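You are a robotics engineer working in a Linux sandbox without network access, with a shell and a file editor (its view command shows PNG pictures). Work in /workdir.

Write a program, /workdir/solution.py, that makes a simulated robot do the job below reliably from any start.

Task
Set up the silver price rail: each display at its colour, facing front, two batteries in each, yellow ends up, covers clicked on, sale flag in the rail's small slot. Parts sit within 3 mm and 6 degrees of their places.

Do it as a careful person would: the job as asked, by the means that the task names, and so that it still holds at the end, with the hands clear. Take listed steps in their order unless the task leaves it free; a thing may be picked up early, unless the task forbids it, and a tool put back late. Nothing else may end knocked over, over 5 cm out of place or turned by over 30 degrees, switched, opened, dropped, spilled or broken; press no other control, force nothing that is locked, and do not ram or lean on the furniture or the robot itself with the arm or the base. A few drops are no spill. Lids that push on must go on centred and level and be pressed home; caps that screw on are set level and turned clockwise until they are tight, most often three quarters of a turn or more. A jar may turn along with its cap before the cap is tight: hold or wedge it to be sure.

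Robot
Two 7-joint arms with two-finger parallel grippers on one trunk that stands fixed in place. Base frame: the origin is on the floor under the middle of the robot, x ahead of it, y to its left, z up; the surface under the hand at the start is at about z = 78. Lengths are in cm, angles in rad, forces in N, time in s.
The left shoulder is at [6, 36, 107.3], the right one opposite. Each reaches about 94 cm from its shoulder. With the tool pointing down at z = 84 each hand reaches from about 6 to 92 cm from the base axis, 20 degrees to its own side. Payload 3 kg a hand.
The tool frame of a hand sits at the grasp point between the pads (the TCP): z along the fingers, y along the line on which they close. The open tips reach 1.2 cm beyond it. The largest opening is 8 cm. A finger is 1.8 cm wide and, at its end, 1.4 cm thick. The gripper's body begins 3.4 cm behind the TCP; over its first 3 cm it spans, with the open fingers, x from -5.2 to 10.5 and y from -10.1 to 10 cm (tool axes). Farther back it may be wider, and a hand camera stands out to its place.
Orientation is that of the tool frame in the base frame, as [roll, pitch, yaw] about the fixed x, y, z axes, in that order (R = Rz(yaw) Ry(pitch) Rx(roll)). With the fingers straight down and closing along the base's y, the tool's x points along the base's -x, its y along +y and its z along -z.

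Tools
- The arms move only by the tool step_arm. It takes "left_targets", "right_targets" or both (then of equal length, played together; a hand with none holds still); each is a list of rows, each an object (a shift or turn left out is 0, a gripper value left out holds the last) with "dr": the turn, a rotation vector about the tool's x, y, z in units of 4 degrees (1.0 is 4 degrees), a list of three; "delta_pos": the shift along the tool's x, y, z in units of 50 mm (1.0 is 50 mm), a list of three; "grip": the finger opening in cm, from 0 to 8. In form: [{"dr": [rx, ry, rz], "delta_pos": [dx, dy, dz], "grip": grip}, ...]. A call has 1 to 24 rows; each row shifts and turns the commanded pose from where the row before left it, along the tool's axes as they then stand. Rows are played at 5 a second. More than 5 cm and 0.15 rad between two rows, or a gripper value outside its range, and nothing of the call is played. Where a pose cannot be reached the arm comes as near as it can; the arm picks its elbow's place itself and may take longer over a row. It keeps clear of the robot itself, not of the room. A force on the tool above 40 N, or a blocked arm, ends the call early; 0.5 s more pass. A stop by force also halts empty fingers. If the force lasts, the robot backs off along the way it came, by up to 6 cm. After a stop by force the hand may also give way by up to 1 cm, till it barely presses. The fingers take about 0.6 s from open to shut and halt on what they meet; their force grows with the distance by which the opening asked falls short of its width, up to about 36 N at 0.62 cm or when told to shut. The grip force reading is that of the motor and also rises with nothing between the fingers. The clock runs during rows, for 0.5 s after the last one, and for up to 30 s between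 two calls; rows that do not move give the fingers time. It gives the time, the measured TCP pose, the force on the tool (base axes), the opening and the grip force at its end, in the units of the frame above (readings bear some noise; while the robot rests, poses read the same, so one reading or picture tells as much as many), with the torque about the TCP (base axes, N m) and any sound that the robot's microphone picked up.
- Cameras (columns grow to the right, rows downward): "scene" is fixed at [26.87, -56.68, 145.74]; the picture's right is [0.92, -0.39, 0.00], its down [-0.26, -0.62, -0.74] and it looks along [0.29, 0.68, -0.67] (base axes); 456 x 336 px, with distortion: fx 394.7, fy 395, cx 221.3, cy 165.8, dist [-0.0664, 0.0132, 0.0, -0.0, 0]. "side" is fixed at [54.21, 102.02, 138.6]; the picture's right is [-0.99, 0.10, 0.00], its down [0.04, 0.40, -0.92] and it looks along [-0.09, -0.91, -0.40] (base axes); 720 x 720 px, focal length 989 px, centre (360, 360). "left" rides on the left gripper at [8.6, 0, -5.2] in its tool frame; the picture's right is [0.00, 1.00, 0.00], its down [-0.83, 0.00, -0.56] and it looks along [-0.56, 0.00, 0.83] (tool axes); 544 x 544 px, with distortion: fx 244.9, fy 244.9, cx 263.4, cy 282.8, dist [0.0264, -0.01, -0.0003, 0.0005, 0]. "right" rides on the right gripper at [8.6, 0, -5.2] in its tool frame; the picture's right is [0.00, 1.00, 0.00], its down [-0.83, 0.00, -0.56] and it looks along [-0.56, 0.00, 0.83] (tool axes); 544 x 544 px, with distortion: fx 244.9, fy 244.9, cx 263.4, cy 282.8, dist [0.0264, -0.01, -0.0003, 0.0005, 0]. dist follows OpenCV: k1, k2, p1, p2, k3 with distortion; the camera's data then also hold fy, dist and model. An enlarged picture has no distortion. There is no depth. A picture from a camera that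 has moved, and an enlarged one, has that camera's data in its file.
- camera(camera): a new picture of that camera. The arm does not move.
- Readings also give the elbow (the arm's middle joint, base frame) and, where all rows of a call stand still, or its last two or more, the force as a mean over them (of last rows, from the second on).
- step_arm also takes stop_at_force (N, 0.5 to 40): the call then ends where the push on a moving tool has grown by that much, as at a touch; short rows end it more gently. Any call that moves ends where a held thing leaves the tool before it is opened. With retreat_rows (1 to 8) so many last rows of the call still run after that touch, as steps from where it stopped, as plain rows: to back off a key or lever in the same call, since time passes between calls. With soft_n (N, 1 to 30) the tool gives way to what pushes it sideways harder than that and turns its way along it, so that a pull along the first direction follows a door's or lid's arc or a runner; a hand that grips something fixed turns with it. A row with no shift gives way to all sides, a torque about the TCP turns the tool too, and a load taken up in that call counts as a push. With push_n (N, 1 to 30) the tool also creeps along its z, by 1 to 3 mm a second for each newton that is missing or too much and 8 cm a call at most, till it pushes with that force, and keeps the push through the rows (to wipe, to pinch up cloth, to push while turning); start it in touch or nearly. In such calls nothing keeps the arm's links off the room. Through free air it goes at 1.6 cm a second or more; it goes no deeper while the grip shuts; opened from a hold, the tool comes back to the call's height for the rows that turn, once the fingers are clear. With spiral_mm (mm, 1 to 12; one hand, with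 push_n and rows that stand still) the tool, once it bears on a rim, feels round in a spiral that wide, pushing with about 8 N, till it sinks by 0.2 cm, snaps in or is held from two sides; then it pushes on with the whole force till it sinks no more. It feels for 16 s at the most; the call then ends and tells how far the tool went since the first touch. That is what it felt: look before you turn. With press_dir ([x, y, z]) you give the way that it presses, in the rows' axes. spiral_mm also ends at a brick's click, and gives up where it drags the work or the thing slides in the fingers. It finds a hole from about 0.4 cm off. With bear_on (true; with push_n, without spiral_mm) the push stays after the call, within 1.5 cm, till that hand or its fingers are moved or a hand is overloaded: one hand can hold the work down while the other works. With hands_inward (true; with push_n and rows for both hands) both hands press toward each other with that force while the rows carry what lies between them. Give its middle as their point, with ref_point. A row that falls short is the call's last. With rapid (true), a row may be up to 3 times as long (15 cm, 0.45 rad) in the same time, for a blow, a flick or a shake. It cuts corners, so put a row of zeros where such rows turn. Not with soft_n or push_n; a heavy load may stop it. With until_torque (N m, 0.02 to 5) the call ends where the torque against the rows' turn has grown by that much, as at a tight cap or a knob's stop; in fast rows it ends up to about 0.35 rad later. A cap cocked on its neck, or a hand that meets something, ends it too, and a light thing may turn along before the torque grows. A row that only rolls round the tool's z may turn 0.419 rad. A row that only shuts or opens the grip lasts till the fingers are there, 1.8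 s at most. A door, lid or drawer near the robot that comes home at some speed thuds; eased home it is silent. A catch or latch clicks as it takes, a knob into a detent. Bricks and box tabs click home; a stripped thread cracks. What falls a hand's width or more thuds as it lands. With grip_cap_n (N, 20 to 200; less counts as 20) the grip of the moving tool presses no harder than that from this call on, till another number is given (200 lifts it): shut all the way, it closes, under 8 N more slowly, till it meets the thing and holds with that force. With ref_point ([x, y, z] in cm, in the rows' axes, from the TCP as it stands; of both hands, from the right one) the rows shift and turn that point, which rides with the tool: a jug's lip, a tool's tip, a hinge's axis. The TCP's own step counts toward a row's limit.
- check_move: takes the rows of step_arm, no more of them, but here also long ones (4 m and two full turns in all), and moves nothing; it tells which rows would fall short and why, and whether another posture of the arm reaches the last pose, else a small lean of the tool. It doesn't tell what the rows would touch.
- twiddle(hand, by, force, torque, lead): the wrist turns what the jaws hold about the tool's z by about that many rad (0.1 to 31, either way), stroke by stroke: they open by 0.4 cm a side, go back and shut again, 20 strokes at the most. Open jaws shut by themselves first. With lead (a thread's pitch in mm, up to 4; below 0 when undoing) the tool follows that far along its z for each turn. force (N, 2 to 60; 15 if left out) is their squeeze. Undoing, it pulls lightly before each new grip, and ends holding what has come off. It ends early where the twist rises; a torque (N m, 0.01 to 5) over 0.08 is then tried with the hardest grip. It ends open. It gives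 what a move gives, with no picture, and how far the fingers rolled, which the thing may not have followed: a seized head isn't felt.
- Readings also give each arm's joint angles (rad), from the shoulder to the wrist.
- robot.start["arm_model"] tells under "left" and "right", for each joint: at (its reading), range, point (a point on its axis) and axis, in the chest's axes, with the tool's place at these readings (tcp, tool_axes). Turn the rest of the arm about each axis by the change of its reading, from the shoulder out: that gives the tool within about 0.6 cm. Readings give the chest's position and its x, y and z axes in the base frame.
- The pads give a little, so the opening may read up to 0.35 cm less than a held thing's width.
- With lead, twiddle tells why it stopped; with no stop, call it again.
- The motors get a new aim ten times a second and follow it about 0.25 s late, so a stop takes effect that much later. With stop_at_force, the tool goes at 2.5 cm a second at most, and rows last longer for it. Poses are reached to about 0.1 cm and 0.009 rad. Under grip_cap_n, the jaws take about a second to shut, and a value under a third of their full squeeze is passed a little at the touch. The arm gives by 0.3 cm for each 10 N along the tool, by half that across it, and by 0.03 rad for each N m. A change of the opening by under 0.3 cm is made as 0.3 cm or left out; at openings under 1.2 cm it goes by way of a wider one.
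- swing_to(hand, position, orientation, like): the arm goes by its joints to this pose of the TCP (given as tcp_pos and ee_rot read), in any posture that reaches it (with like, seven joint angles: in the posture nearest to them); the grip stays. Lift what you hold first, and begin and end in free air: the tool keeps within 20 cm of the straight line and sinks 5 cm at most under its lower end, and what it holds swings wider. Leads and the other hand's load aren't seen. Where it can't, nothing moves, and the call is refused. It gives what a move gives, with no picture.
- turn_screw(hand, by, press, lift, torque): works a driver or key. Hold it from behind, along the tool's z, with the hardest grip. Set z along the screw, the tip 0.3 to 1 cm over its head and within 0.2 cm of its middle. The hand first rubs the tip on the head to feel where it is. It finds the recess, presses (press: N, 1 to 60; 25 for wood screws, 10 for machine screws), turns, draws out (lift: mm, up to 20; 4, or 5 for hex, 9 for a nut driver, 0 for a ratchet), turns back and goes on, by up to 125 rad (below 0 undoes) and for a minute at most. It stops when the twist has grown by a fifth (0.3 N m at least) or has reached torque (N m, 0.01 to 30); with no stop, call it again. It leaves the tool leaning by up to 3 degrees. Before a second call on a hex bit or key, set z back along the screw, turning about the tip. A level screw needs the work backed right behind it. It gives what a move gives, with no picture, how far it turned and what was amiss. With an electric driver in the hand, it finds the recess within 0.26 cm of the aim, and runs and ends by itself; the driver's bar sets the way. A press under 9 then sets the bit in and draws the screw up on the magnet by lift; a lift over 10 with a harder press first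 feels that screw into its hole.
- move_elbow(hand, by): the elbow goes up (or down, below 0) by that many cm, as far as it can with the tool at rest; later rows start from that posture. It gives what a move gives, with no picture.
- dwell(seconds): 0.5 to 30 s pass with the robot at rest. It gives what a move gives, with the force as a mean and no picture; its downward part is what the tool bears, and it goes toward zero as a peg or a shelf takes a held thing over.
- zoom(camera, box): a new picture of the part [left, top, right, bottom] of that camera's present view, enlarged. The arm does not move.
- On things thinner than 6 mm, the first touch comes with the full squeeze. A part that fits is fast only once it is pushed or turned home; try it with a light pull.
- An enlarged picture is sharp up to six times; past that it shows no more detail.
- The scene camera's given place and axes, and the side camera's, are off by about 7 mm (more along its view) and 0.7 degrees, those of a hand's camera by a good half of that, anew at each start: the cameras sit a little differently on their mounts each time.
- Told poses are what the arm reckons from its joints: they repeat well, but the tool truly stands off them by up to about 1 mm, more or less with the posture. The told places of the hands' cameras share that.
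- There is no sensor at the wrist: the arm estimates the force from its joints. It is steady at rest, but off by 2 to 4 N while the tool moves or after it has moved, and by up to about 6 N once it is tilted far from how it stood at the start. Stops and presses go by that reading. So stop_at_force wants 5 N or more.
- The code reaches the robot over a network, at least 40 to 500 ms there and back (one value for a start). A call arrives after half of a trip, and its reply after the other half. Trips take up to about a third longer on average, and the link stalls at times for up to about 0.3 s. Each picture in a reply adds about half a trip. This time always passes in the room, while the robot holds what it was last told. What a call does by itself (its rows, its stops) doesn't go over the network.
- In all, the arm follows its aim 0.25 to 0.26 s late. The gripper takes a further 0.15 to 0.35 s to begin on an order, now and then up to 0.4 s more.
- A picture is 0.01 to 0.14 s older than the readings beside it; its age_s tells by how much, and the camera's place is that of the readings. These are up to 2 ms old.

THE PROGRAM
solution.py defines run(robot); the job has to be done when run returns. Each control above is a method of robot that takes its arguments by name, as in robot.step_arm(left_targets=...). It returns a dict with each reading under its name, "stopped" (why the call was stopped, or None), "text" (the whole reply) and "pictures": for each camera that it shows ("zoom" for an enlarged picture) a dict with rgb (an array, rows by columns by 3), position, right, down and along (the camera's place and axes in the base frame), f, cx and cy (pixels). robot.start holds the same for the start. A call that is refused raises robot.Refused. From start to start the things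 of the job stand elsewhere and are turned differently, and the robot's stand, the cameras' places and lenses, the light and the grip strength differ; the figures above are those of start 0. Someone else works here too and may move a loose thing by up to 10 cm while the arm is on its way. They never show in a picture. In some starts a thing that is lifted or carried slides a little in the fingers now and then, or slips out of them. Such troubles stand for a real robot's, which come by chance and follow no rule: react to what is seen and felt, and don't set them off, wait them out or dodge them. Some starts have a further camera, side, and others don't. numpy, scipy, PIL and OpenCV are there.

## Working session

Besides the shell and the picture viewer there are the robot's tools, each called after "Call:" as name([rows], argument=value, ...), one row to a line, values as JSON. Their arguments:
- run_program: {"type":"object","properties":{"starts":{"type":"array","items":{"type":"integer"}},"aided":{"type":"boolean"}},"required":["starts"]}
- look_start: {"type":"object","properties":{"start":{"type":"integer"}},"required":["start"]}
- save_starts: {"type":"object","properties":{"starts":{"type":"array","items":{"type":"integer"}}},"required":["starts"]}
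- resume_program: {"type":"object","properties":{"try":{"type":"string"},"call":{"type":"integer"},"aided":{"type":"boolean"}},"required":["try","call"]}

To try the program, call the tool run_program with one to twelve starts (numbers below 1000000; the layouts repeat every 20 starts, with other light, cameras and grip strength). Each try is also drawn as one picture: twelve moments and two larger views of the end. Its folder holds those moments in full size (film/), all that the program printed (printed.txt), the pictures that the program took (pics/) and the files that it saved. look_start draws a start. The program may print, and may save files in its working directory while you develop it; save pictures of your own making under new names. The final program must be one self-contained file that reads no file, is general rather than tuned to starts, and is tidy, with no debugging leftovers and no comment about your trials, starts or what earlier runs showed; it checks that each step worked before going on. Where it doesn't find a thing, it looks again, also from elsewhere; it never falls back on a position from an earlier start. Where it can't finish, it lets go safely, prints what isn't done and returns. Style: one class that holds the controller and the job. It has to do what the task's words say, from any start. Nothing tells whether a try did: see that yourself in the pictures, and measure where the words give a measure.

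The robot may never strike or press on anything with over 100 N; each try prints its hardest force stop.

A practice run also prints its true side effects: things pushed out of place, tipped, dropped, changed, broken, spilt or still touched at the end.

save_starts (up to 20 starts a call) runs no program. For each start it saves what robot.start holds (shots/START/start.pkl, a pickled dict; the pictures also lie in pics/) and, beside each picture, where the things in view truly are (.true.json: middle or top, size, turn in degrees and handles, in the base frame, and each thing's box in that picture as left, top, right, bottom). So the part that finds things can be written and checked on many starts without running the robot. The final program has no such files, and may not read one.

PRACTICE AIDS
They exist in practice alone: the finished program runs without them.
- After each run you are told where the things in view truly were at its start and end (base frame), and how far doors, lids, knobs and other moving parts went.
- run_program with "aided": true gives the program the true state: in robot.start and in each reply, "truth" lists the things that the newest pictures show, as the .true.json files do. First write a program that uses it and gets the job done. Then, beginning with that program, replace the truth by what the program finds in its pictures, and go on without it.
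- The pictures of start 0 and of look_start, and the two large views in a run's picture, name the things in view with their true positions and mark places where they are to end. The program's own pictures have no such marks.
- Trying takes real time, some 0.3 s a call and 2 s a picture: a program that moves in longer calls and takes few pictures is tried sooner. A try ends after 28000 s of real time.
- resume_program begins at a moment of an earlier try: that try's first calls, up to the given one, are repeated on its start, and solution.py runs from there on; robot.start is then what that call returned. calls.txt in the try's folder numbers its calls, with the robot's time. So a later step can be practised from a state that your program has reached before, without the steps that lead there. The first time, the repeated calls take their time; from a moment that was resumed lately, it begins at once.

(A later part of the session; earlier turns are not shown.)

```bash
cd /workdir/dev; cat mk.sh; wc -l src/*.py; cat src/a_head.py
```

```text
#!/bin/bash
# mk.sh [dev [state.pkl [extra.py]]] : builds solution.py from dev/src (with the dev wrapper if asked; state = resume from that dump)
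cd /workdir/dev; cat src/*.py > ../solution.py
if [ "$1" = dev ]; then cat wrap.py >> ../solution.py; [ -n "$2" ] && echo "RESUME='$2'" >> ../solution.py; [ -n "$3" ] && cat $3 >> ../solution.py; fi
python3 -m py_compile ../solution.py; rm -rf ../__pycache__
  355 src/a_head.py
  229 src/b_ctl.py
  247 src/c_vis.py
  505 src/d_job.py
 1336 total
"""Set up the price rail: displays, batteries, covers and the sale flag.

Lengths are in cm, angles in rad, forces in N, hues in degrees. A pose is a 4 x 4 matrix in the
base frame. A thing's own frame sits at its middle: x toward its back, y along it, z up.

Things are found and measured by laying their shapes (edges and painted spots) over the pictures
of the hand cameras.
"""
from contextlib import suppress
from itertools import product
from types import SimpleNamespace

import cv2
import numpy as np
from numpy.linalg import inv, norm
from scipy.optimize import least_squares
from scipy.spatial.transform import Rotation

AXES = np.eye(3)
X, Y, Z = AXES
DOWN = np.diag([-1.0, 1.0, -1.0, 1.0])
SIDES = {"left": 1, "right": -1}
OTHER = {"left": "right", "right": "left"}
SHOULDERS = {hand: np.array([6.0, 36.0 * side, 107.3]) for hand, side in SIDES.items()}
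TABLE_HEIGHT = 78.0
FINGERTIP = 1.2
# The gripper's body as boxes that reach back to the wrist: least x, most x, half of y, front z. The camera is last.
PALM = ((-2.0, 2.0, 10.3, -3.4), (-2.8, 2.8, 10.3, -6.0), (-5.3, 0.0, 1.9, -3.5), (-5.5, 5.5, 9.5, -10.0),
        (0.0, 7.0, 1.5, -7.0), (9.0, 10.6, 1.5, -5.8), (6.8, 9.4, 1.5, -4.5))

POCKETS = (-7.5, 2.5, 12.5)
SLOT = -15.0
BORES = (-2.0, 2.0)
YELLOW, RED, BLUE = 46.0, 0.0, 205.0

# How far a pose may be off, as shifts and turns: along the base's axes, or the tool's for a held part.
STANDING = (0.4, 0.4, 0.15, 0.03, 0.03, 0.06)
LOOSE = (0.3, 0.3, 0.3, 0.06, 0.06, 0.06)
MEASURED = (0.1, 0.1, 0.08, 0.015, 0.015, 0.01)
HELD = (0.3, 0.1, 0.5, 0.02, 0.08, 0.02)

# Views of the left hand (the right one's mirror them): shift from the middle, yaw, pitch, distance.
SURVEY = (((0, 0), 0.4, -0.1, 34), ((-2, 13), 0, 0.4, 28), ((0, -12), 0, -0.3, 26),
          ((-3, -10), -0.8, 0.1, 24), ((4, 4), -1.57, 0, 21))
# Pairs of views (yaw, pitch) for a search.
SIGHTS = (((0, 0.3), (-0.5, -0.1)), ((-1.4, 0.2), (0.5, 0.1)), ((-2.0, 0.1), (0, -0.3)))
CLOSE_UPS = ((1.1, -0.1), (0, -0.1), (-1.4, -0.1), (-2.8, -0.1))
# Where a part that meets the rim is tried next, along the tool's x and y: pictures tell x less well.
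RETRIES = ((0, 0), (0, 0), (0.07, 0), (-0.07, 0), (0, 0.07), (0, -0.07), (0.14, 0), (-0.14, 0), (0.1, 0.08),
           (-0.1, -0.08), (0.1, -0.08), (-0.1, 0.08), (0.22, 0), (-0.22, 0))

SEEDS = 200000
EDGE, CONTOUR, OWN, VIVID, PLAIN, PALE, DARK = range(7)
SAMPLE = np.dtype([("point", "f4", 3), ("along", "f4", 3), ("faces", "f4", (2, 3)),
                   ("rounding", "f4"), ("look", "i4")])


def frame(position=(0, 0, 0), turn=(0, 0, 0)):
    """Pose from a position and a rotation vector; also for stacks of them."""
    pose = np.zeros(np.broadcast_shapes(np.shape(position), np.shape(turn))[:-1] + (4, 4))
    pose[..., :3, :3], pose[..., :3, 3], pose[..., 3, 3] = Rotation.from_rotvec(turn).as_matrix(), position, 1
    return pose


QUARTER_TURNS = frame(turn=Rotation.create_group("O").as_rotvec())


def place(pose):
    return pose[..., :3, 3]


def apply(pose, points):
    return np.asarray(points) @ pose[:3, :3].T + place(pose)


def nudged(pose, step, axes=AXES):
    """The pose shifted by step[:3] and turned about its own origin by step[3:], along axes."""
    step = np.asarray(step, float)
    moved = frame(turn=step[..., 3:] @ axes.T) @ pose
    moved[..., :3, 3] = place(pose) + step[..., :3] @ axes.T
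    return moved


def raised(pose, height):
    return frame(Z * height) @ pose


def offset(start, end, axes=AXES):
    """The step that nudges one pose into another."""
    turn = Rotation.from_matrix(end[:3, :3] @ start[:3, :3].T).as_rotvec()
    return np.r_[(place(end) - place(start)) @ axes, turn @ axes]


def backed(tool, distance):
    return tool @ frame(-Z * distance)


def heading(pose):
    return np.arctan2(pose[..., 1, 0] - pose[..., 0, 1], pose[..., 0, 0] + pose[..., 1, 1])


def levelled(pose):
    return frame(place(pose), Z * heading(pose))


def tool_pose(position, yaw=0.0, tilt=(0, 0)):
    """Pose of a tool that points down, is turned by yaw and then tilted about the base's x and y."""
    return frame(position, (*tilt, 0)) @ frame(turn=Z * yaw) @ DOWN


def wrapped(angle, middle):
    return middle + (angle - middle + np.pi) % (2 * np.pi) - np.pi


def tool_yaw(tool, hand="left"):
    """The yaw of a tool, within the span through which the wrist of that hand can turn."""
    return wrapped(heading(tool @ DOWN), -1.15 * SIDES[hand])


def tool_tilt(tool):
    return offset(tool_pose(place(tool), tool_yaw(tool)), tool)[3:5]


def unit(vectors):
    return vectors / np.maximum(norm(vectors, axis=-1, keepdims=True), 1e-9)


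def ramp(value, low, high):
    return np.clip((value - low) / (high - low), 0, 1)


def corners(pose, size):
    return apply(pose, np.array(list(product((-0.5, 0.5), repeat=3))) * size)


def gap_between(boxes, others):
    """A lower bound on the distance of two groups of boxes (poses, size); below 0 where they overlap."""
    least = np.inf
    for (back, size), (pose, other_size) in product([(inv(pose), size) for pose, size in boxes], others):
        between = back @ pose
        turn, shift = between[..., :3, :3], place(between)
        first = abs(shift) - (size + abs(turn) @ other_size) / 2
        second = abs(np.einsum("...i,...ij->...j", shift, turn)) - (other_size + size @ abs(turn)) / 2
        least = np.minimum(least, np.maximum(first, second).max(-1))
    return least


def first_hit(eye, rays, boxes):
    """How many ray lengths lie between the eye and the nearest of the boxes."""
    nearest = np.full(len(rays), np.inf)
    for pose, size in boxes:
        start, way = apply(inv(pose), eye), rays @ pose[:3, :3] + 1e-9
        low, high = (-size / 2 - start) / way, (size / 2 - start) / way
        enter, leave = np.minimum(low, high).max(1), np.maximum(low, high).min(1)
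        nearest = np.where((enter < leave) & (enter > 0), np.minimum(nearest, enter), nearest)
    return nearest


def samples(points, along, face, other_face, look, rounding=0.0):
    """Points of a shape with their direction, the faces that meet there and what they look like."""
    made = np.zeros(len(points), SAMPLE)
    made["point"], made["along"], made["look"], made["rounding"] = points, along, look, rounding
    made["faces"][:, 0], made["faces"][:, 1] = face, other_face
    return made


def spaced(length, step):
    count = max(1, round(length / step))
    return ((np.arange(count) + 0.5) / count - 0.5)[:, None] * length


def block(middle, size, rounding=0.0, step=0.4):
    """The twelve edges of a box."""
    edges = []
    for axis, first, second in product(range(3), (-1, 1), (-1, 1)):
        face, other = first * AXES[axis - 1], second * AXES[axis - 2]
        centre = middle + (face + other) * (np.array(size) / 2 - rounding * (1 - 0.5 ** 0.5))
        points = centre + spaced(size[axis] - 2 * rounding, step) * AXES[axis]
        edges.append(samples(points, AXES[axis], face, other, EDGE, rounding))
    return np.concatenate(edges)


def outline(middle, size, face, step=0.4):
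    """The border of a rectangle on a face."""
    first, second = np.flatnonzero(size)
    return np.concatenate([
        samples(middle + sign * AXES[across] * size[across] / 2 + spaced(size[along], step) * AXES[along],
                AXES[along], face, face, EDGE)
        for (along, across), sign in product(((first, second), (second, first)), (-1, 1))])


def painted(middle, size, face, look, step=0.9):
    """Spots all over a rectangle on a face."""
    grid = product(*(spaced(length, step)[:, 0] for length in size))
    return samples(np.add(middle, list(grid)), X, face, face, look)


def walls(middle, size, look, step=0.9):
    """Spots on the four upright faces of a box."""
    return np.concatenate([painted(middle + face * size / 2, size * (1 - abs(face)), face, look, step)
                           for face in (X, -X, Y, -Y)])


def spokes(count, shift=0.0):
    angles = (np.arange(count) + shift) * 2 * np.pi / count
    return np.c_[np.cos(angles), np.sin(angles), np.zeros(count)]


def ring(middle, diameter, face=None, look=EDGE, wall=False, count=16):
    """A level circle that lies on a face, on the wall of a rod, or between the two."""
    out = spokes(count)
    face = out if face is None else face
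    return samples(middle + out * diameter / 2, np.cross(Z, out), face, out if wall else face, look)


def rod(heights, diameter, count=16):
    """The lines of an upright rod; of these the two that bound it in a picture show."""
    return np.concatenate([samples(Z * height + spokes(count) * diameter / 2, Z, spokes(count, -0.5),
                                   spokes(count, 0.5), CONTOUR) for height in heights])


def holds_on(box, closing, ways, shifts, depths, leans=(0,)):
    """Holds on a box: the tool comes along a way, shifted off the middle, reaches in by a depth and leans."""
    middle, size = np.array(box)
    holds = []
    for way, shift, depth, lean, flip in product(ways, shifts, depths, leans, (1, -1)):
        side = np.cross(closing, way)
        tips = frame(middle + side * shift - way * (abs(way) @ size / 2 - depth - FINGERTIP + 0.9 * abs(lean)))
        tips[:3, :3] = np.c_[flip * side, flip * closing, way]
        cost = 3 * (depths[0] - depth) + abs(shift) + 3 * abs(lean)
        holds.append((backed(tips @ frame(turn=Y * lean), FINGERTIP), norm(closing * size), cost))
    return holds


def shape(name, size, solids, parts, entry=0.0, turns=1, holds=()):
    """A kind of thing. A part goes entry deep into its seat, which takes it in so many turns about z."""
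    every = np.random.default_rng(0).permutation(np.concatenate(parts))
    holds = np.array(list(holds), [("tool", "f8", (4, 4)), ("width", "f8"), ("cost", "f8")])
    return SimpleNamespace(name=name, size=np.array(size, float), edges=every[every["look"] <= CONTOUR],
                           spots=every[every["look"] > CONTOUR], entry=entry, holds=holds,
                           solids=[(frame(middle), np.array(extent, float)) for middle, extent in solids],
                           turns=frame(turn=np.outer(np.arange(turns), Z) * 2 * np.pi / turns))


def board_shape():
    slab, rack = ((0, 0, -0.9), (20.5, 48.4, 1.4)), ((-4.75, -17, 0.7), (8.6, 12.4, 1.8))
    return shape("parts board", (20.5, 48.4, 3.2), [slab, rack], [
        block(*slab, step=1.0), block(*rack, step=0.7),
        painted((2.3, 0, -0.2), (3.6, 48, 0), Z, OWN, 1.8), painted((7, -21.5, -0.2), (6, 5, 0), Z, OWN, 2),
        painted((-4.75, -17, 1.6), (8, 12, 0), Z, PALE, 2)])


def rail_shape():
    body = ((0, 0, 0), (4.88, 36, 3))
    parts = [block(*body, step=0.7), outline((0, SLOT, 1.5), (0.46, 2.07, 0), Z, 0.3),
             painted((1.8, 0, 1.5), (0.5, 36, 0), Z, PLAIN, 3), painted((-1.5, -15, 1.5), (1, 5, 0), Z, PLAIN)]
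    for y in POCKETS:
        parts += [outline((0, y, 1.5), (2.28, 8.48, 0), Z, 0.6), outline((-1.85, y, 1.5), (0.9, 8, 0), Z, 0.5),
                  painted((-1.85, y, 1.5), (0.5, 7.6, 0), Z, VIVID, 0.7),
                  painted((-1.85, y + 4.9, 1.5), (0.5, 1, 0), Z, PLAIN, 0.4)]
    return shape("rail", body[1], [body], parts)


def display_shape():
    body, neck = ((0, 0, -0.26), (2.2, 8.4, 6.12)), ((0, 0, 3.1), (1.6, 7.76, 0.6))
    parts = [block(*body, rounding=0.1), block(*neck), outline((-1.1, 0, 0.37), (0, 7.23, 3.82), -X),
             painted((-1.1, 0, 0.38), (0, 6.6, 3.2), -X, PLAIN), painted((-1.1, 0, -2), (0, 8, 0.5), -X, OWN),
             painted((1.1, 0, 0.2), (0, 8, 4.6), X, OWN), painted((0, 0, 3.4), (1.2, 7.4, 0), Z, DARK, 0.7),
             painted((0, 0, -3.4), (1.8, 8, 0), -Z, OWN)]
    for sign, bore in zip((-1, 1), BORES):
        parts += [ring((0, bore, 3.4), 1.12, Z, count=20),
                  painted((0, 4.2 * sign, 0.2), (1.8, 0, 4.6), Y * sign, OWN, 0.8),
                  painted((0.97 * sign, 0, 2.8), (0.1, 8, 0), Z, OWN)]
    whole = ((0, 0, 0), (2.2, 8.4, 6.8))
    holds = (holds_on(whole, X, (-Z, Z), (0,), (2.1, 1.5, 1.0, 0.7, 0.4))
             + holds_on(whole, X, (-Y, Y), (0, -1.8, 1.8), (2.0, 1.0))
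             + holds_on(whole, Z, (-X, X), (0, -1.5, 1.5, -3, 3), (0.45, 0.0)))
    return shape("display", whole[1], [body, neck], parts, entry=1.4, holds=holds)


def battery_shape():
    width, top, band = 1.04, 2.1, 0.76
    parts = [rod(np.arange(-2, 2, 0.25), width), ring(Z * top, width, Z, wall=True, count=24),
             ring(Z * band, width, count=24), ring(Z * -2.12, width - 0.02, -Z, wall=True, count=24),
             ring(Z * 2.22, 0.38, Z, count=8), ring(Z * top, 0.72, Z, OWN, count=8)]
    parts += [ring(Z * height, width, look=OWN, count=8) for height in (1.0, 1.4, 1.8)]
    parts += [ring(Z * height, width, look=DARK, count=8) for height in (0.4, -0.3, -1.5)]
    whole = ((0, 0, 0), (width, width, 4.44))
    holds = holds_on(whole, Y, (-X, X), (0, -0.7, 0.7, -1.4, 1.4), (-0.3, -0.45))
    holds += holds_on(whole, Z, (-X, X), (0, -0.5, 0.5), (-0.3, -0.45, -0.8))
    holds += holds_on(whole, Y, (X,), (0, -1.4, 1.4), (-0.3,), (0.3, -0.3, 0.5))
    holds += holds_on(whole, Z, (X,), (0, -0.5, 0.5), (-0.3,), (0.3, -0.3, 0.5))
    holds += [hold for closing in spokes(8)[:4] for hold in holds_on(whole, closing, (-Z, Z), (0,), (0.9, 0.4))]
    return shape("battery", whole[1], [((0, 0, -0.07), (0.8, 0.8, 4.3))], parts, entry=3.4, turns=8, holds=holds)


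def cover_shape():
    body = ((0, 0, 0), np.array((2.2, 8.4, 2.0)))
    parts = [block(*body, rounding=0.15, step=0.3), outline(-Z, (1.76, 7.96, 0), -Z, 0.3),
             painted(Z, (2.2, 8.4, 0), Z, PALE, 0.7), walls(*body, PLAIN)]
    holds = (holds_on(body, X, (-Z,), (0, -1, 1, -2, 2), (0.2, 0.0))
             + holds_on(body, X, (Z,), (0, -1.5, 1.5, -3, 3), (0.25, 0.0))
             + holds_on(body, Z, (-X, X), (0, -1.5, 1.5, -3, 3), (0.45, 0.1))
             + holds_on(body, X, (-Y, Y), (0,), (1.2, 0.5)))
    return shape("cover", body[1], [body], parts, entry=1.6, turns=2, holds=holds)


def flag_shape():
    stem, head = ((0, 0, -1.64), (0.38, 2.0, 7.32)), ((0, 0, 3.71), (0.38, 5.2, 3.42))
    parts = [block(*stem, rounding=0.05), block(*head, rounding=0.15), painted(Z * 5.4, (0.1, 5, 0), Z, OWN, 0.5)]
    for face in (X, -X):
        parts += [painted(face * 0.19 - Z, (0, 1.8, 6), face, OWN),
                  painted(face * 0.2 + Z * 2.45, (0, 5, 0.3), face, OWN, 0.6),
                  painted(face * 0.2 + Z * 5.05, (0, 5, 0.3), face, OWN, 0.6)]
    for face in (Y, -Y):
        parts += [painted(face - Z, (0.1, 0, 6), face, OWN), painted(face * 2.6 + Z * 3.75, (0.1, 0, 3), face, OWN)]
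    holds = (holds_on(head, Y, (-Z,), (0,), (0.5, 0.2)) + holds_on(stem, Y, (Z,), (0,), (1.5,))
             + holds_on(head, Y, (-X, X), (0,), (-0.85, -0.95))
             + holds_on(((0, 0, 0.6), stem[1]), Y, (-X, X), (0,), (-0.85, -0.95))
             + holds_on(stem, Y, (-X, X), (-0.8, 0.8, -2.4, 2.4), (-0.85, -0.95)))
    return shape("sale flag", (0.4, 5.2, 10.8), [stem, head], parts, entry=2.0, turns=2, holds=holds)


BOARD, RAIL, DISPLAY = board_shape(), rail_shape(), display_shape()
BATTERY, COVER, FLAG = battery_shape(), cover_shape(), flag_shape()


def new_thing(shape, hue):
    """A thing in the room. A part is given a host and a seat: the mouth of its place in the host's frame."""
    return SimpleNamespace(shape=shape, hue=hue, pose=np.eye(4), origin=None, in_tool=None, width=None,
                           host=None, seat=None, fitted=False, clicked=False, tries=0, jams=[],
                           misses=np.zeros(len(shape.holds)))


def hand_boxes(tool, opening):
    """The fingers, the body and the camera of a hand; also for stacks of poses and openings."""
    boxes = []
    for sign in (-1, 1):
        finger = np.multiply.outer(np.minimum(opening, 8) / 2, sign * Y)
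        boxes += [(finger + (0, sign * 0.72, 0.1), (1.8, 1.44, 2.2)), (finger + (0, sign * 1.6, -2.2), (2.2, 3.0, 2.4))]
    boxes += [(((low + high) / 2, 0, front - 8), (high - low, 2 * half, 16)) for low, high, half, front in PALM]
    return [(tool @ frame(middle), np.array(size, float)) for middle, size in boxes]


def strain(hand, tool):
    """How awkward poses are for an arm, by its reach and the roll of its wrist; infinite where it can't take them."""
    axes, flange = tool[..., :3, :3], place(backed(tool, 20.7)) - SHOULDERS[hand]
    forearm = np.einsum("...i,...ij->...j", unit(flange * (0.7, 0.7, 1) - 30 * Z), axes) * (1, 1, 0)
    reach = norm(flange - 8.8 * np.einsum("...ij,...j->...i", axes, unit(forearm)), axis=-1)
    yaw = SIDES[hand] * tool_yaw(tool, hand)
    roll = wrapped(SIDES[hand] * np.arctan2(-forearm[..., 1], -forearm[..., 0]), yaw)
    able = (reach < 71.3) & (abs(roll + 0.75) < 2.55) & (abs(yaw + 1.15) < 3) & (norm(forearm, axis=-1) > 0.35)
    return np.where(able, ((roll + 0.6) / 1.8) ** 4 + 0.3 * abs(yaw) + 0.3 * np.maximum(0, reach - 63), np.inf)
```

```bash
cd /workdir/dev; cat src/b_ctl.py; cat wrap.py
```

```text
class RailSetter:
    """Drives the arms and the cameras, and does the job with them."""

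    def __init__(self, robot):
        self.robot = robot
        self.random = np.random.default_rng(0)
        self.things = []
        self.hand = None
        self.held = None
        self.reply = robot.start
        self.tools = {hand: self.reading(hand) for hand in SIDES}
        self.mounts = {hand: [] for hand in SIDES}
        self.camera_errors = {hand: np.eye(4) for hand in SIDES}
        self.whites = {}
        self.lenses = {}
        self.rail = None
        self.board = None

    # ---- arms

    @property
    def tool(self):
        return self.tools[self.hand]

    @property
    def opening(self):
        return self.reply[self.hand + "_width"]

    def reading(self, hand):
        turn = Rotation.from_euler("xyz", self.reply[hand + "_ee_rot"]).as_rotvec()
        return frame(self.reply[hand + "_tcp_pos"], turn)

    def set_tool(self, hand, pose):
        self.tools[hand] = pose
        if self.held and hand == self.hand:
            self.held.pose = pose @ self.held.in_tool

    def play(self, rows, **options):
        """Plays rows with the working hand; tells whether they ran to their end."""
        for first in range(0, len(rows), 24):
            self.reply = self.robot.step_arm(**{self.hand + "_targets": rows[first:first + 24]}, **options)
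            self.set_tool(self.hand, self.reading(self.hand))
            if self.reply["stopped"]:
                return False
        return True

    def move(self, goal, stride=None, grip=None, easing=(), **options):
        """Takes the tool straight to a pose, more gently with a load; extra rows end the easing distances before it."""
        stride = stride or (1.5 if self.held else 4.0)
        start, end = (np.r_[place(tool), tool_yaw(tool, self.hand), tool_tilt(tool)] for tool in (self.tool, goal))
        length, turn = norm((end - start)[:3]), norm((end - start)[3:])
        shares = np.linspace(0, 1, int(max(length / stride, turn / 0.12)) + 2)
        shares = np.union1d(shares, [1 - distance / length for distance in easing if distance < length])
        path = [tool_pose(stop[:3], stop[3], stop[4:]) for stop in start + np.outer(shares, end - start)]
        rows = []
        for before, after in zip(path, path[1:]):
            step = offset(before, after, before[:3, :3])
            rows.append({"delta_pos": (step[:3] / 5).tolist(), "dr": (np.degrees(step[3:]) / 4).tolist()})
        if grip is not None:
            rows[0]["grip"] = min(8.0, float(grip))
        return self.play(rows, **options)

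    def feel(self, goal):
        """Moves slowly, at the end more so, and stops at a touch."""
        return self.move(goal, stride=0.5, easing=(0.3, 0.2, 0.1), stop_at_force=7)

    def grip(self, opening):
        self.play([{"grip": min(8.0, float(opening))}])

    def overhead(self, tool):
        """A pose drawn back along the fingers till the hand and its load pass over everything."""
        boxes = hand_boxes(tool, 8) + (self.solids(self.held, tool @ self.held.in_tool) if self.held else [])
        tops = [self.top(thing) for thing in self.things if thing is not self.held] + [TABLE_HEIGHT + 11]
        climb = max(tops) + 1.2 - min(corners(*box)[:, 2].min() for box in boxes)
        return backed(tool, max(0.0, climb) / max(0.5, -tool[2, 2]))

    def rise(self):
        goal = self.overhead(self.tool)
        if norm(place(goal) - place(self.tool)) < 0.3:
            return True
        return self.move(goal, stop_at_force=15) if self.held else self.move(goal)

    def unwind(self):
        """Swings an arm whose shoulder has wound up back into its plain posture, high above the table."""
        joints = self.reply[self.hand + "_joint angles"]
        if max(abs(joints[0]), abs(joints[2])) < 2.0:
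            return
        self.move(tool_pose((50, 30 * SIDES[self.hand], 110), tool_yaw(self.tool)))
        with suppress(self.robot.Refused):
            self.reply = self.robot.swing_to(hand=self.hand, position=self.reply[self.hand + "_tcp_pos"],
                                             orientation=self.reply[self.hand + "_ee_rot"],
                                             like=[0, 0, 0, 2.2, 0, 1.1, joints[6]])
            self.set_tool(self.hand, self.reading(self.hand))

    def travel(self, goal, grip=None):
        """Goes up, then across to a pose, or to above it where it lies low."""
        goal = self.overhead(goal)
        if not self.rise():
            return False
        self.unwind()
        if not self.move(goal, grip=grip):
            return False
        return norm(place(goal) - place(self.tool)) < 0.8 or self.move(goal)

    def park(self, hand):
        self.hand = hand
        goal = tool_pose((36, 46 * SIDES[hand], 110))
        if norm(place(goal) - place(self.tool)) > 3:
            self.move(raised(self.tool, max(0.0, 102 - place(self.tool)[2])))
            self.move(goal)

    def use(self, hand):
        """Makes a hand the working one, with the other out of its way."""
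        if hand != self.hand:
            self.park(OTHER[hand])
            self.hand = hand

    # ---- things

    def set_pose(self, thing, pose):
        """Moves a thing along with what sits in it."""
        for other in self.things:
            if other.host is thing and other.fitted:
                self.set_pose(other, pose @ inv(thing.pose) @ other.pose)
        thing.pose = pose
        if thing is self.held:
            thing.in_tool = inv(self.tool) @ pose

    @staticmethod
    def top(thing):
        return corners(thing.pose, thing.shape.size)[:, 2].max()

    @staticmethod
    def solids(thing, pose=None):
        return [((thing.pose if pose is None else pose) @ middle, size) for middle, size in thing.shape.solids]

    def table(self):
        height = place(self.board.pose)[2] - BOARD.size[2] / 2 if self.board else TABLE_HEIGHT - 1
        return frame(Z * (height - 5)), np.array([400, 400, 10])

    def obstacles(self, but):
        return [box for thing in self.things if thing is not but for box in self.solids(thing)]

    def ground(self, points, boxes):
        """The height of the table, or of the boxes on it, at these points."""
        sky = points[0] + 1000 * Z
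        return sky[2] + (points - sky)[:, 2] * first_hit(sky, points - sky, boxes + [self.table()])

    # ---- pictures

    def make_view(self, hand, picture):
        """A picture without distortion and colour cast, with its camera and its edges."""
        told = frame(picture["position"], Rotation.from_matrix(
            np.array([picture["right"], picture["down"], picture["along"]]).T).as_rotvec())
        lens = np.array([[picture["f"], 0, picture["cx"] - 0.5],
                         [0, picture.get("fy", picture["f"]), picture["cy"] - 0.5], [0, 0, 1]])
        image = np.asarray(picture["rgb"], np.float32)
        if picture.get("dist") is not None:
            maps = cv2.initUndistortRectifyMap(lens, np.array(picture["dist"], float), None, lens,
                                               image.shape[1::-1], cv2.CV_32FC1)
            image = cv2.remap(image, *maps, cv2.INTER_CUBIC, borderMode=cv2.BORDER_REPLICATE)
        if hand not in self.whites:
            self.whites[hand], self.lenses[hand] = self.white_of(image), lens
        image = cv2.GaussianBlur(np.maximum(image, 0) / self.whites[hand], (0, 0), 0.8)

        self.mounts[hand].append(offset(np.eye(4), inv(self.reading(hand)) @ told))
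        self.set_tool(hand, told @ inv(self.mount(hand)))
        own, other = (hand_boxes(self.tools[side], self.reply[side + "_width"]) for side in (hand, OTHER[hand]))
        load = self.held if hand == self.hand else None
        gap, normal = self.edge_maps(image)
        return SimpleNamespace(hand=hand, told=told, lens=lens, image=image, gap=gap, normal=normal,
                               hsv=cv2.split(cv2.cvtColor(image, cv2.COLOR_RGB2HSV)), screens=own[:-1] + other,
                               load=load, load_boxes=self.solids(load) if load else [])

    @staticmethod
    def white_of(image):
        """The colour of the light grey things in a wide picture."""
        pixels = image[::4, ::4].reshape(-1, 3) + 1
        pixels = pixels[pixels.min(1) > 0.6 * pixels.max(1)]
        light = pixels[pixels.sum(1) > np.percentile(pixels.sum(1), 60)]
        return np.median(light, axis=0)

    @staticmethod
    def edge_maps(image):
        """For each pixel, the distance to the nearest edge and that edge's normal."""
        contrast = cv2.GaussianBlur(np.log(image + 0.25), (0, 0), 0.6)
        slopes = np.stack([cv2.Sobel(contrast, cv2.CV_32F, 1, 0), cv2.Sobel(contrast, cv2.CV_32F, 0, 1)], -1) / 8
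        strongest = (slopes ** 2).sum(-1).argmax(-1)
        slope = np.take_along_axis(slopes, strongest[..., None, None], 2)[:, :, 0]
        low = max(0.009, 2.5 * float(np.median(norm(slope, axis=-1))))
        scaled = (slope * 10000).astype(np.int16)
        edges = cv2.Canny(scaled[..., 0].copy(), scaled[..., 1].copy(), low * 10000, low * 18000, L2gradient=True)
        edges[0, 0] = 255
        gap, nearest = cv2.distanceTransformWithLabels(255 - edges, cv2.DIST_L2, 5, labelType=cv2.DIST_LABEL_PIXEL)
        return gap, unit(slope[edges > 0])[nearest - 1]

    def mount(self, hand):
        """The told camera in the tool's frame, as the mean of all readings."""
        return nudged(np.eye(4), np.mean(self.mounts[hand], axis=0))

    def camera(self, view):
        return view.told @ self.camera_errors[view.hand]

    def look(self, *boxes):
        """A picture from the working hand, enlarged on the boxes (pose, size) where there are any."""
        if boxes:
            points = np.vstack([corners(pose, size + 1.6) for pose, size in boxes])
            camera = self.tool @ self.mount(self.hand) @ self.camera_errors[self.hand]
            pixels = np.clip(self.project(camera, self.lenses[self.hand], points)[0], 0, 543)
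            low, high = pixels.min(0), pixels.max(0)
            span = int(max(120, *(high - low)))
            if span < 450:
                left, top = np.clip((low + high - span) / 2, 0, 544 - span).astype(int).tolist()
                reply = self.robot.zoom(camera=self.hand, box=[left, top, left + span, top + span])
                return self.make_view(self.hand, reply["pictures"]["zoom"])
        return self.make_view(self.hand, self.robot.camera(camera=self.hand)["pictures"][self.hand])

    def look_from(self, target, yaw, pitch, distance, *boxes):
        """A picture of a point from a given side; the right hand's yaw mirrors the left one's."""
        tool = frame(turn=Z * yaw * SIDES[self.hand]) @ frame(turn=Y * pitch) @ DOWN
        sight = apply(self.mount(self.hand), unit(np.array([0, -0.2, 1])) * distance)
        self.travel(frame(target - apply(tool, sight)) @ tool)
        return self.look(*boxes)

    @staticmethod
    def project(camera, lens, points):
        seen = apply(inv(camera), points) @ lens.T
        return seen[:, :2] / np.maximum(seen[:, 2:], 0.5), seen[:, 2]



import pickle, time, traceback, os
NAMES={'display':'price display','battery':'battery','cover':'battery cover','sale flag':'sale flag','rail':'price rail','parts board':'parts board'}
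SH={x.name:x for x in (BOARD,RAIL,DISPLAY,BATTERY,COVER,FLAG)}
class Spy:
    def __init__(s,r): s.r=r; s.start=r.start; s.Refused=r.Refused; s.truth=r.start.get('truth',[]); s.n=0; s.t=0; s.ev=[]
    def __getattr__(s,name):
        def f(**k):
            o=getattr(s.r,name)(**k); s.n+=1; s.truth=o.get('truth',s.truth); s.t=o.get('t',s.t)
            if name=='step_arm':
                h='left' if 'left_targets' in k else 'right'; st=o['stopped'] or ''
                far=[l[l.find('(row'):] for l in o['text'].split('\n') if 'reach' in l or 'short' in l]
                if far and 'stretched' not in far[0]: s.ev.append(f'LIMIT@{s.n} {far[0][:40]}')
                note('  step',s.n,h[0],len(k[h+'_targets']),o[h+'_tcp_pos'],'F',o[h+'_ft_force'],'w',o[h+'_width'],'q',np.array(o[h+'_joint angles']).round(1),st[20:70],o.get('heard',''),*far)
                if 'left the' in st: s.ev.append(f'SLIP@{s.n} z{o[h+"_tcp_pos"][2]}')
                elif st and 'changed by' not in st: s.ev.append(f'STOP@{s.n} {st[-50:]}')
                if o.get('heard') and o['heard']!='snap': s.ev.append(f'heard {o["heard"]}@{s.n}')
            elif name not in ('zoom','camera'): note('  call',s.n,name,np.array(o.get(k.get('hand','left')+'_joint angles',0)),o.get('stopped')); s.ev.append(f'{name}@{s.n}')
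            return o
        return f
LOG=open('log.txt','w')
def note(*a): print(*a,file=LOG,flush=True)
np.set_printoptions(precision=2,suppress=True,linewidth=250)
def show(p):
    return 'None' if not p else f"{p.hand[0]} passes {p.passes} at {place(p.hold['tool'])} way {p.hold['tool'][:3,2]} cl {p.hold['tool'][:3,1]} c {p.hold['cost']:.1f}"
class Dev(RailSetter):
    def __init__(s,r):
        super().__init__(r); s.V=[]; s.M=[]; s.ev=r.ev; s.tries=0
    def snap(s,t): return (id(t),t.shape.name,t.hue,t.pose.copy())
    def make_view(s,hand,picture):
        v=super().make_view(hand,picture); v.n=len(s.V); v.call=s.robot.n
        s.V.append(dict(call=s.robot.n,hand=hand,pic={k:x for k,x in picture.items() if k!='rgb'},screens=v.screens,load=id(v.load) if v.load else None,load_boxes=v.load_boxes,tool=s.tools[hand],truth=s.robot.truth,width=s.reply[hand+'_width'],other=(s.tools[OTHER[hand]],s.reply[OTHER[hand]+'_width'])))
        return v
    def err(s,th,pose):
        T=[t for t in s.robot.truth if t['name']==NAMES[th.shape.name]]
        if not T or pose is None: return None
        t=min(T,key=lambda t:norm(place(pose)-t['centre']))
        return np.r_[place(pose)-t['centre'],(np.degrees(heading(pose))-t['yaw'])%180-90 if th.shape is not BATTERY else 0,np.degrees(np.arccos(np.clip(pose[2,2],-1,1))),t['tilt']]
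    def measure(s,thing,views,spread,axes=AXES,least=0.5):
        rec=dict(thing=s.snap(thing),things=[s.snap(t) for t in s.things],views=[v.n for v in views],spread=spread,axes=axes,errors=dict(s.camera_errors),held=thing is s.held,call=s.robot.n,truth=s.robot.truth)
        p=super().measure(thing,views,spread,axes,-1); s.rating=s.scorer(thing,views)(p[None],blur=0.06)[0]; p=p if s.rating>least+0.01 else None; rec.update(pose=p,rating=s.rating); s.M.append(rec)
        note('   M%d'%(len(s.M)-1),thing.shape.name,'HELD' if thing is s.held else '',[v.call for v in views],'r %.2f'%s.rating,'FAIL' if p is None else f'moved {offset(thing.pose,p,axes)*np.repeat((1,57.3),3)} err {s.err(thing,p)}', place(inv(s.tool)@p) if thing is s.held and p is not None else '')
        if p is None and s.rail and s.tries is not None: s.ev.append(f'nofit {thing.shape.name[:3]} M{len(s.M)-1} {s.rating:.2f}')
        if p is not None and thing is s.held and norm(place(p)-place(thing.pose))>0.42: s.ev.append(f'slid {norm(place(p)-place(thing.pose)):.1f}')
        return p
    def calibrate(s,l,v):
        r=super().calibrate(l,v); note('CAL',r,[offset(np.eye(4),s.camera_errors[h])*np.repeat((1,100),3) for h in SIDES],[s.err(t,t.pose) for t in l]); return r
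    def line_up(s,*a):
        s.tries+=1; return super().line_up(*a)
    def push_home(s,p):
        s.ev.append(f'push@{s.robot.n}'); return super().push_home(p)
    def find_again(s,t):
        n=s.robot.n; k=s.tries; s.tries=None; r=super().find_again(t); s.tries=k; s.ev.append(f'refind {t.shape.name}@{n} {r} {place(t.pose)} up{t.pose[2,2]:.2f} e{s.err(t,t.pose)}'); return r
    def take_stock(s):
        try:
            r=super().take_stock()
            if s.ev: print('before:',*[e for e in s.ev if not e.startswith('nofit')],end='; ')
            s.ev.clear(); return r
        except BaseException: note(traceback.format_exc()); raise
    def dump(s):
        th=[dict(vars(t),shape=t.shape.name,host=next((i for i,o in enumerate(s.things) if o is t.host),None)) for t in s.things]
        pickle.dump((th,{k:getattr(s,k) for k in ('hand','mounts','camera_errors','whites','lenses')}),open(f'state_{s.robot.n}.pkl','wb'))
    def load(s,path):
        th,rest=pickle.load(open(path,'rb')); vars(s).update(rest)
        s.things=[SimpleNamespace(**{**vars(new_thing(SH[t['shape']],None)),**t,'shape':SH[t['shape']]}) for t in th]
        for t in s.things: t.host=None if t.host is None else s.things[t.host]
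        s.rail,s.board=s.things[:2]
        return [[t for t in s.things if t.shape is x] for x in (DISPLAY,BATTERY,COVER,FLAG)]
    def choose(s,part,c):
        p=super().choose(part,c)
        if s.held: note('NEXT',show(p))
        return p
    def hand_over(s,part):
        n=s.robot.n; r=super().hand_over(part); s.ev.append(f'pass@{n} {"ok" if r else "FAILED"}'); return r
    def plan_shove(s,part):
        r=super().plan_shove(part); s.ev.append(f'shove@{s.robot.n} '+(f'{place(r[1][0])[:2]}>{place(r[1][-1])[:2]} {r[0][0]} z{r[1][0,:3,2]}' if r else 'NOWAY')); return r
    def grasp(s,part,hold):
        r=super().grasp(part,hold)
        if not r: s.ev.append(f'nograsp@{s.robot.n}')
        return r
    def fit(s,part,plan):
        s.dump(); note('FIT',part.shape.name,place(part.pose),'call',s.robot.n,show(plan)); s.tries=0
        if not plan: s.ev.append('NOPLAN')
        try: super().fit(part,plan); r=part.fitted
        except BaseException: note(traceback.format_exc()); print(*s.ev); raise
        note('FIT END',r,s.tries,s.ev)
        print(part.shape.name[0]+s.hand[0].upper()+str(s.tries)+('' if r else ' not yet'),*s.ev,end='; '); s.ev.clear(); return r
RESUME=None
def run(robot):
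    s=Dev(Spy(robot)); t=time.time()
    try:
        if RESUME: s.take_stock=lambda: s.load(RESUME)
        s.work()
    finally:
        print(*s.ev,'real %.0f cpu %.0f pics %d'%(time.time()-t,time.process_time(),len(s.V)))
        pickle.dump((s.V,s.M,s.whites),open('log.pkl','wb'))
```

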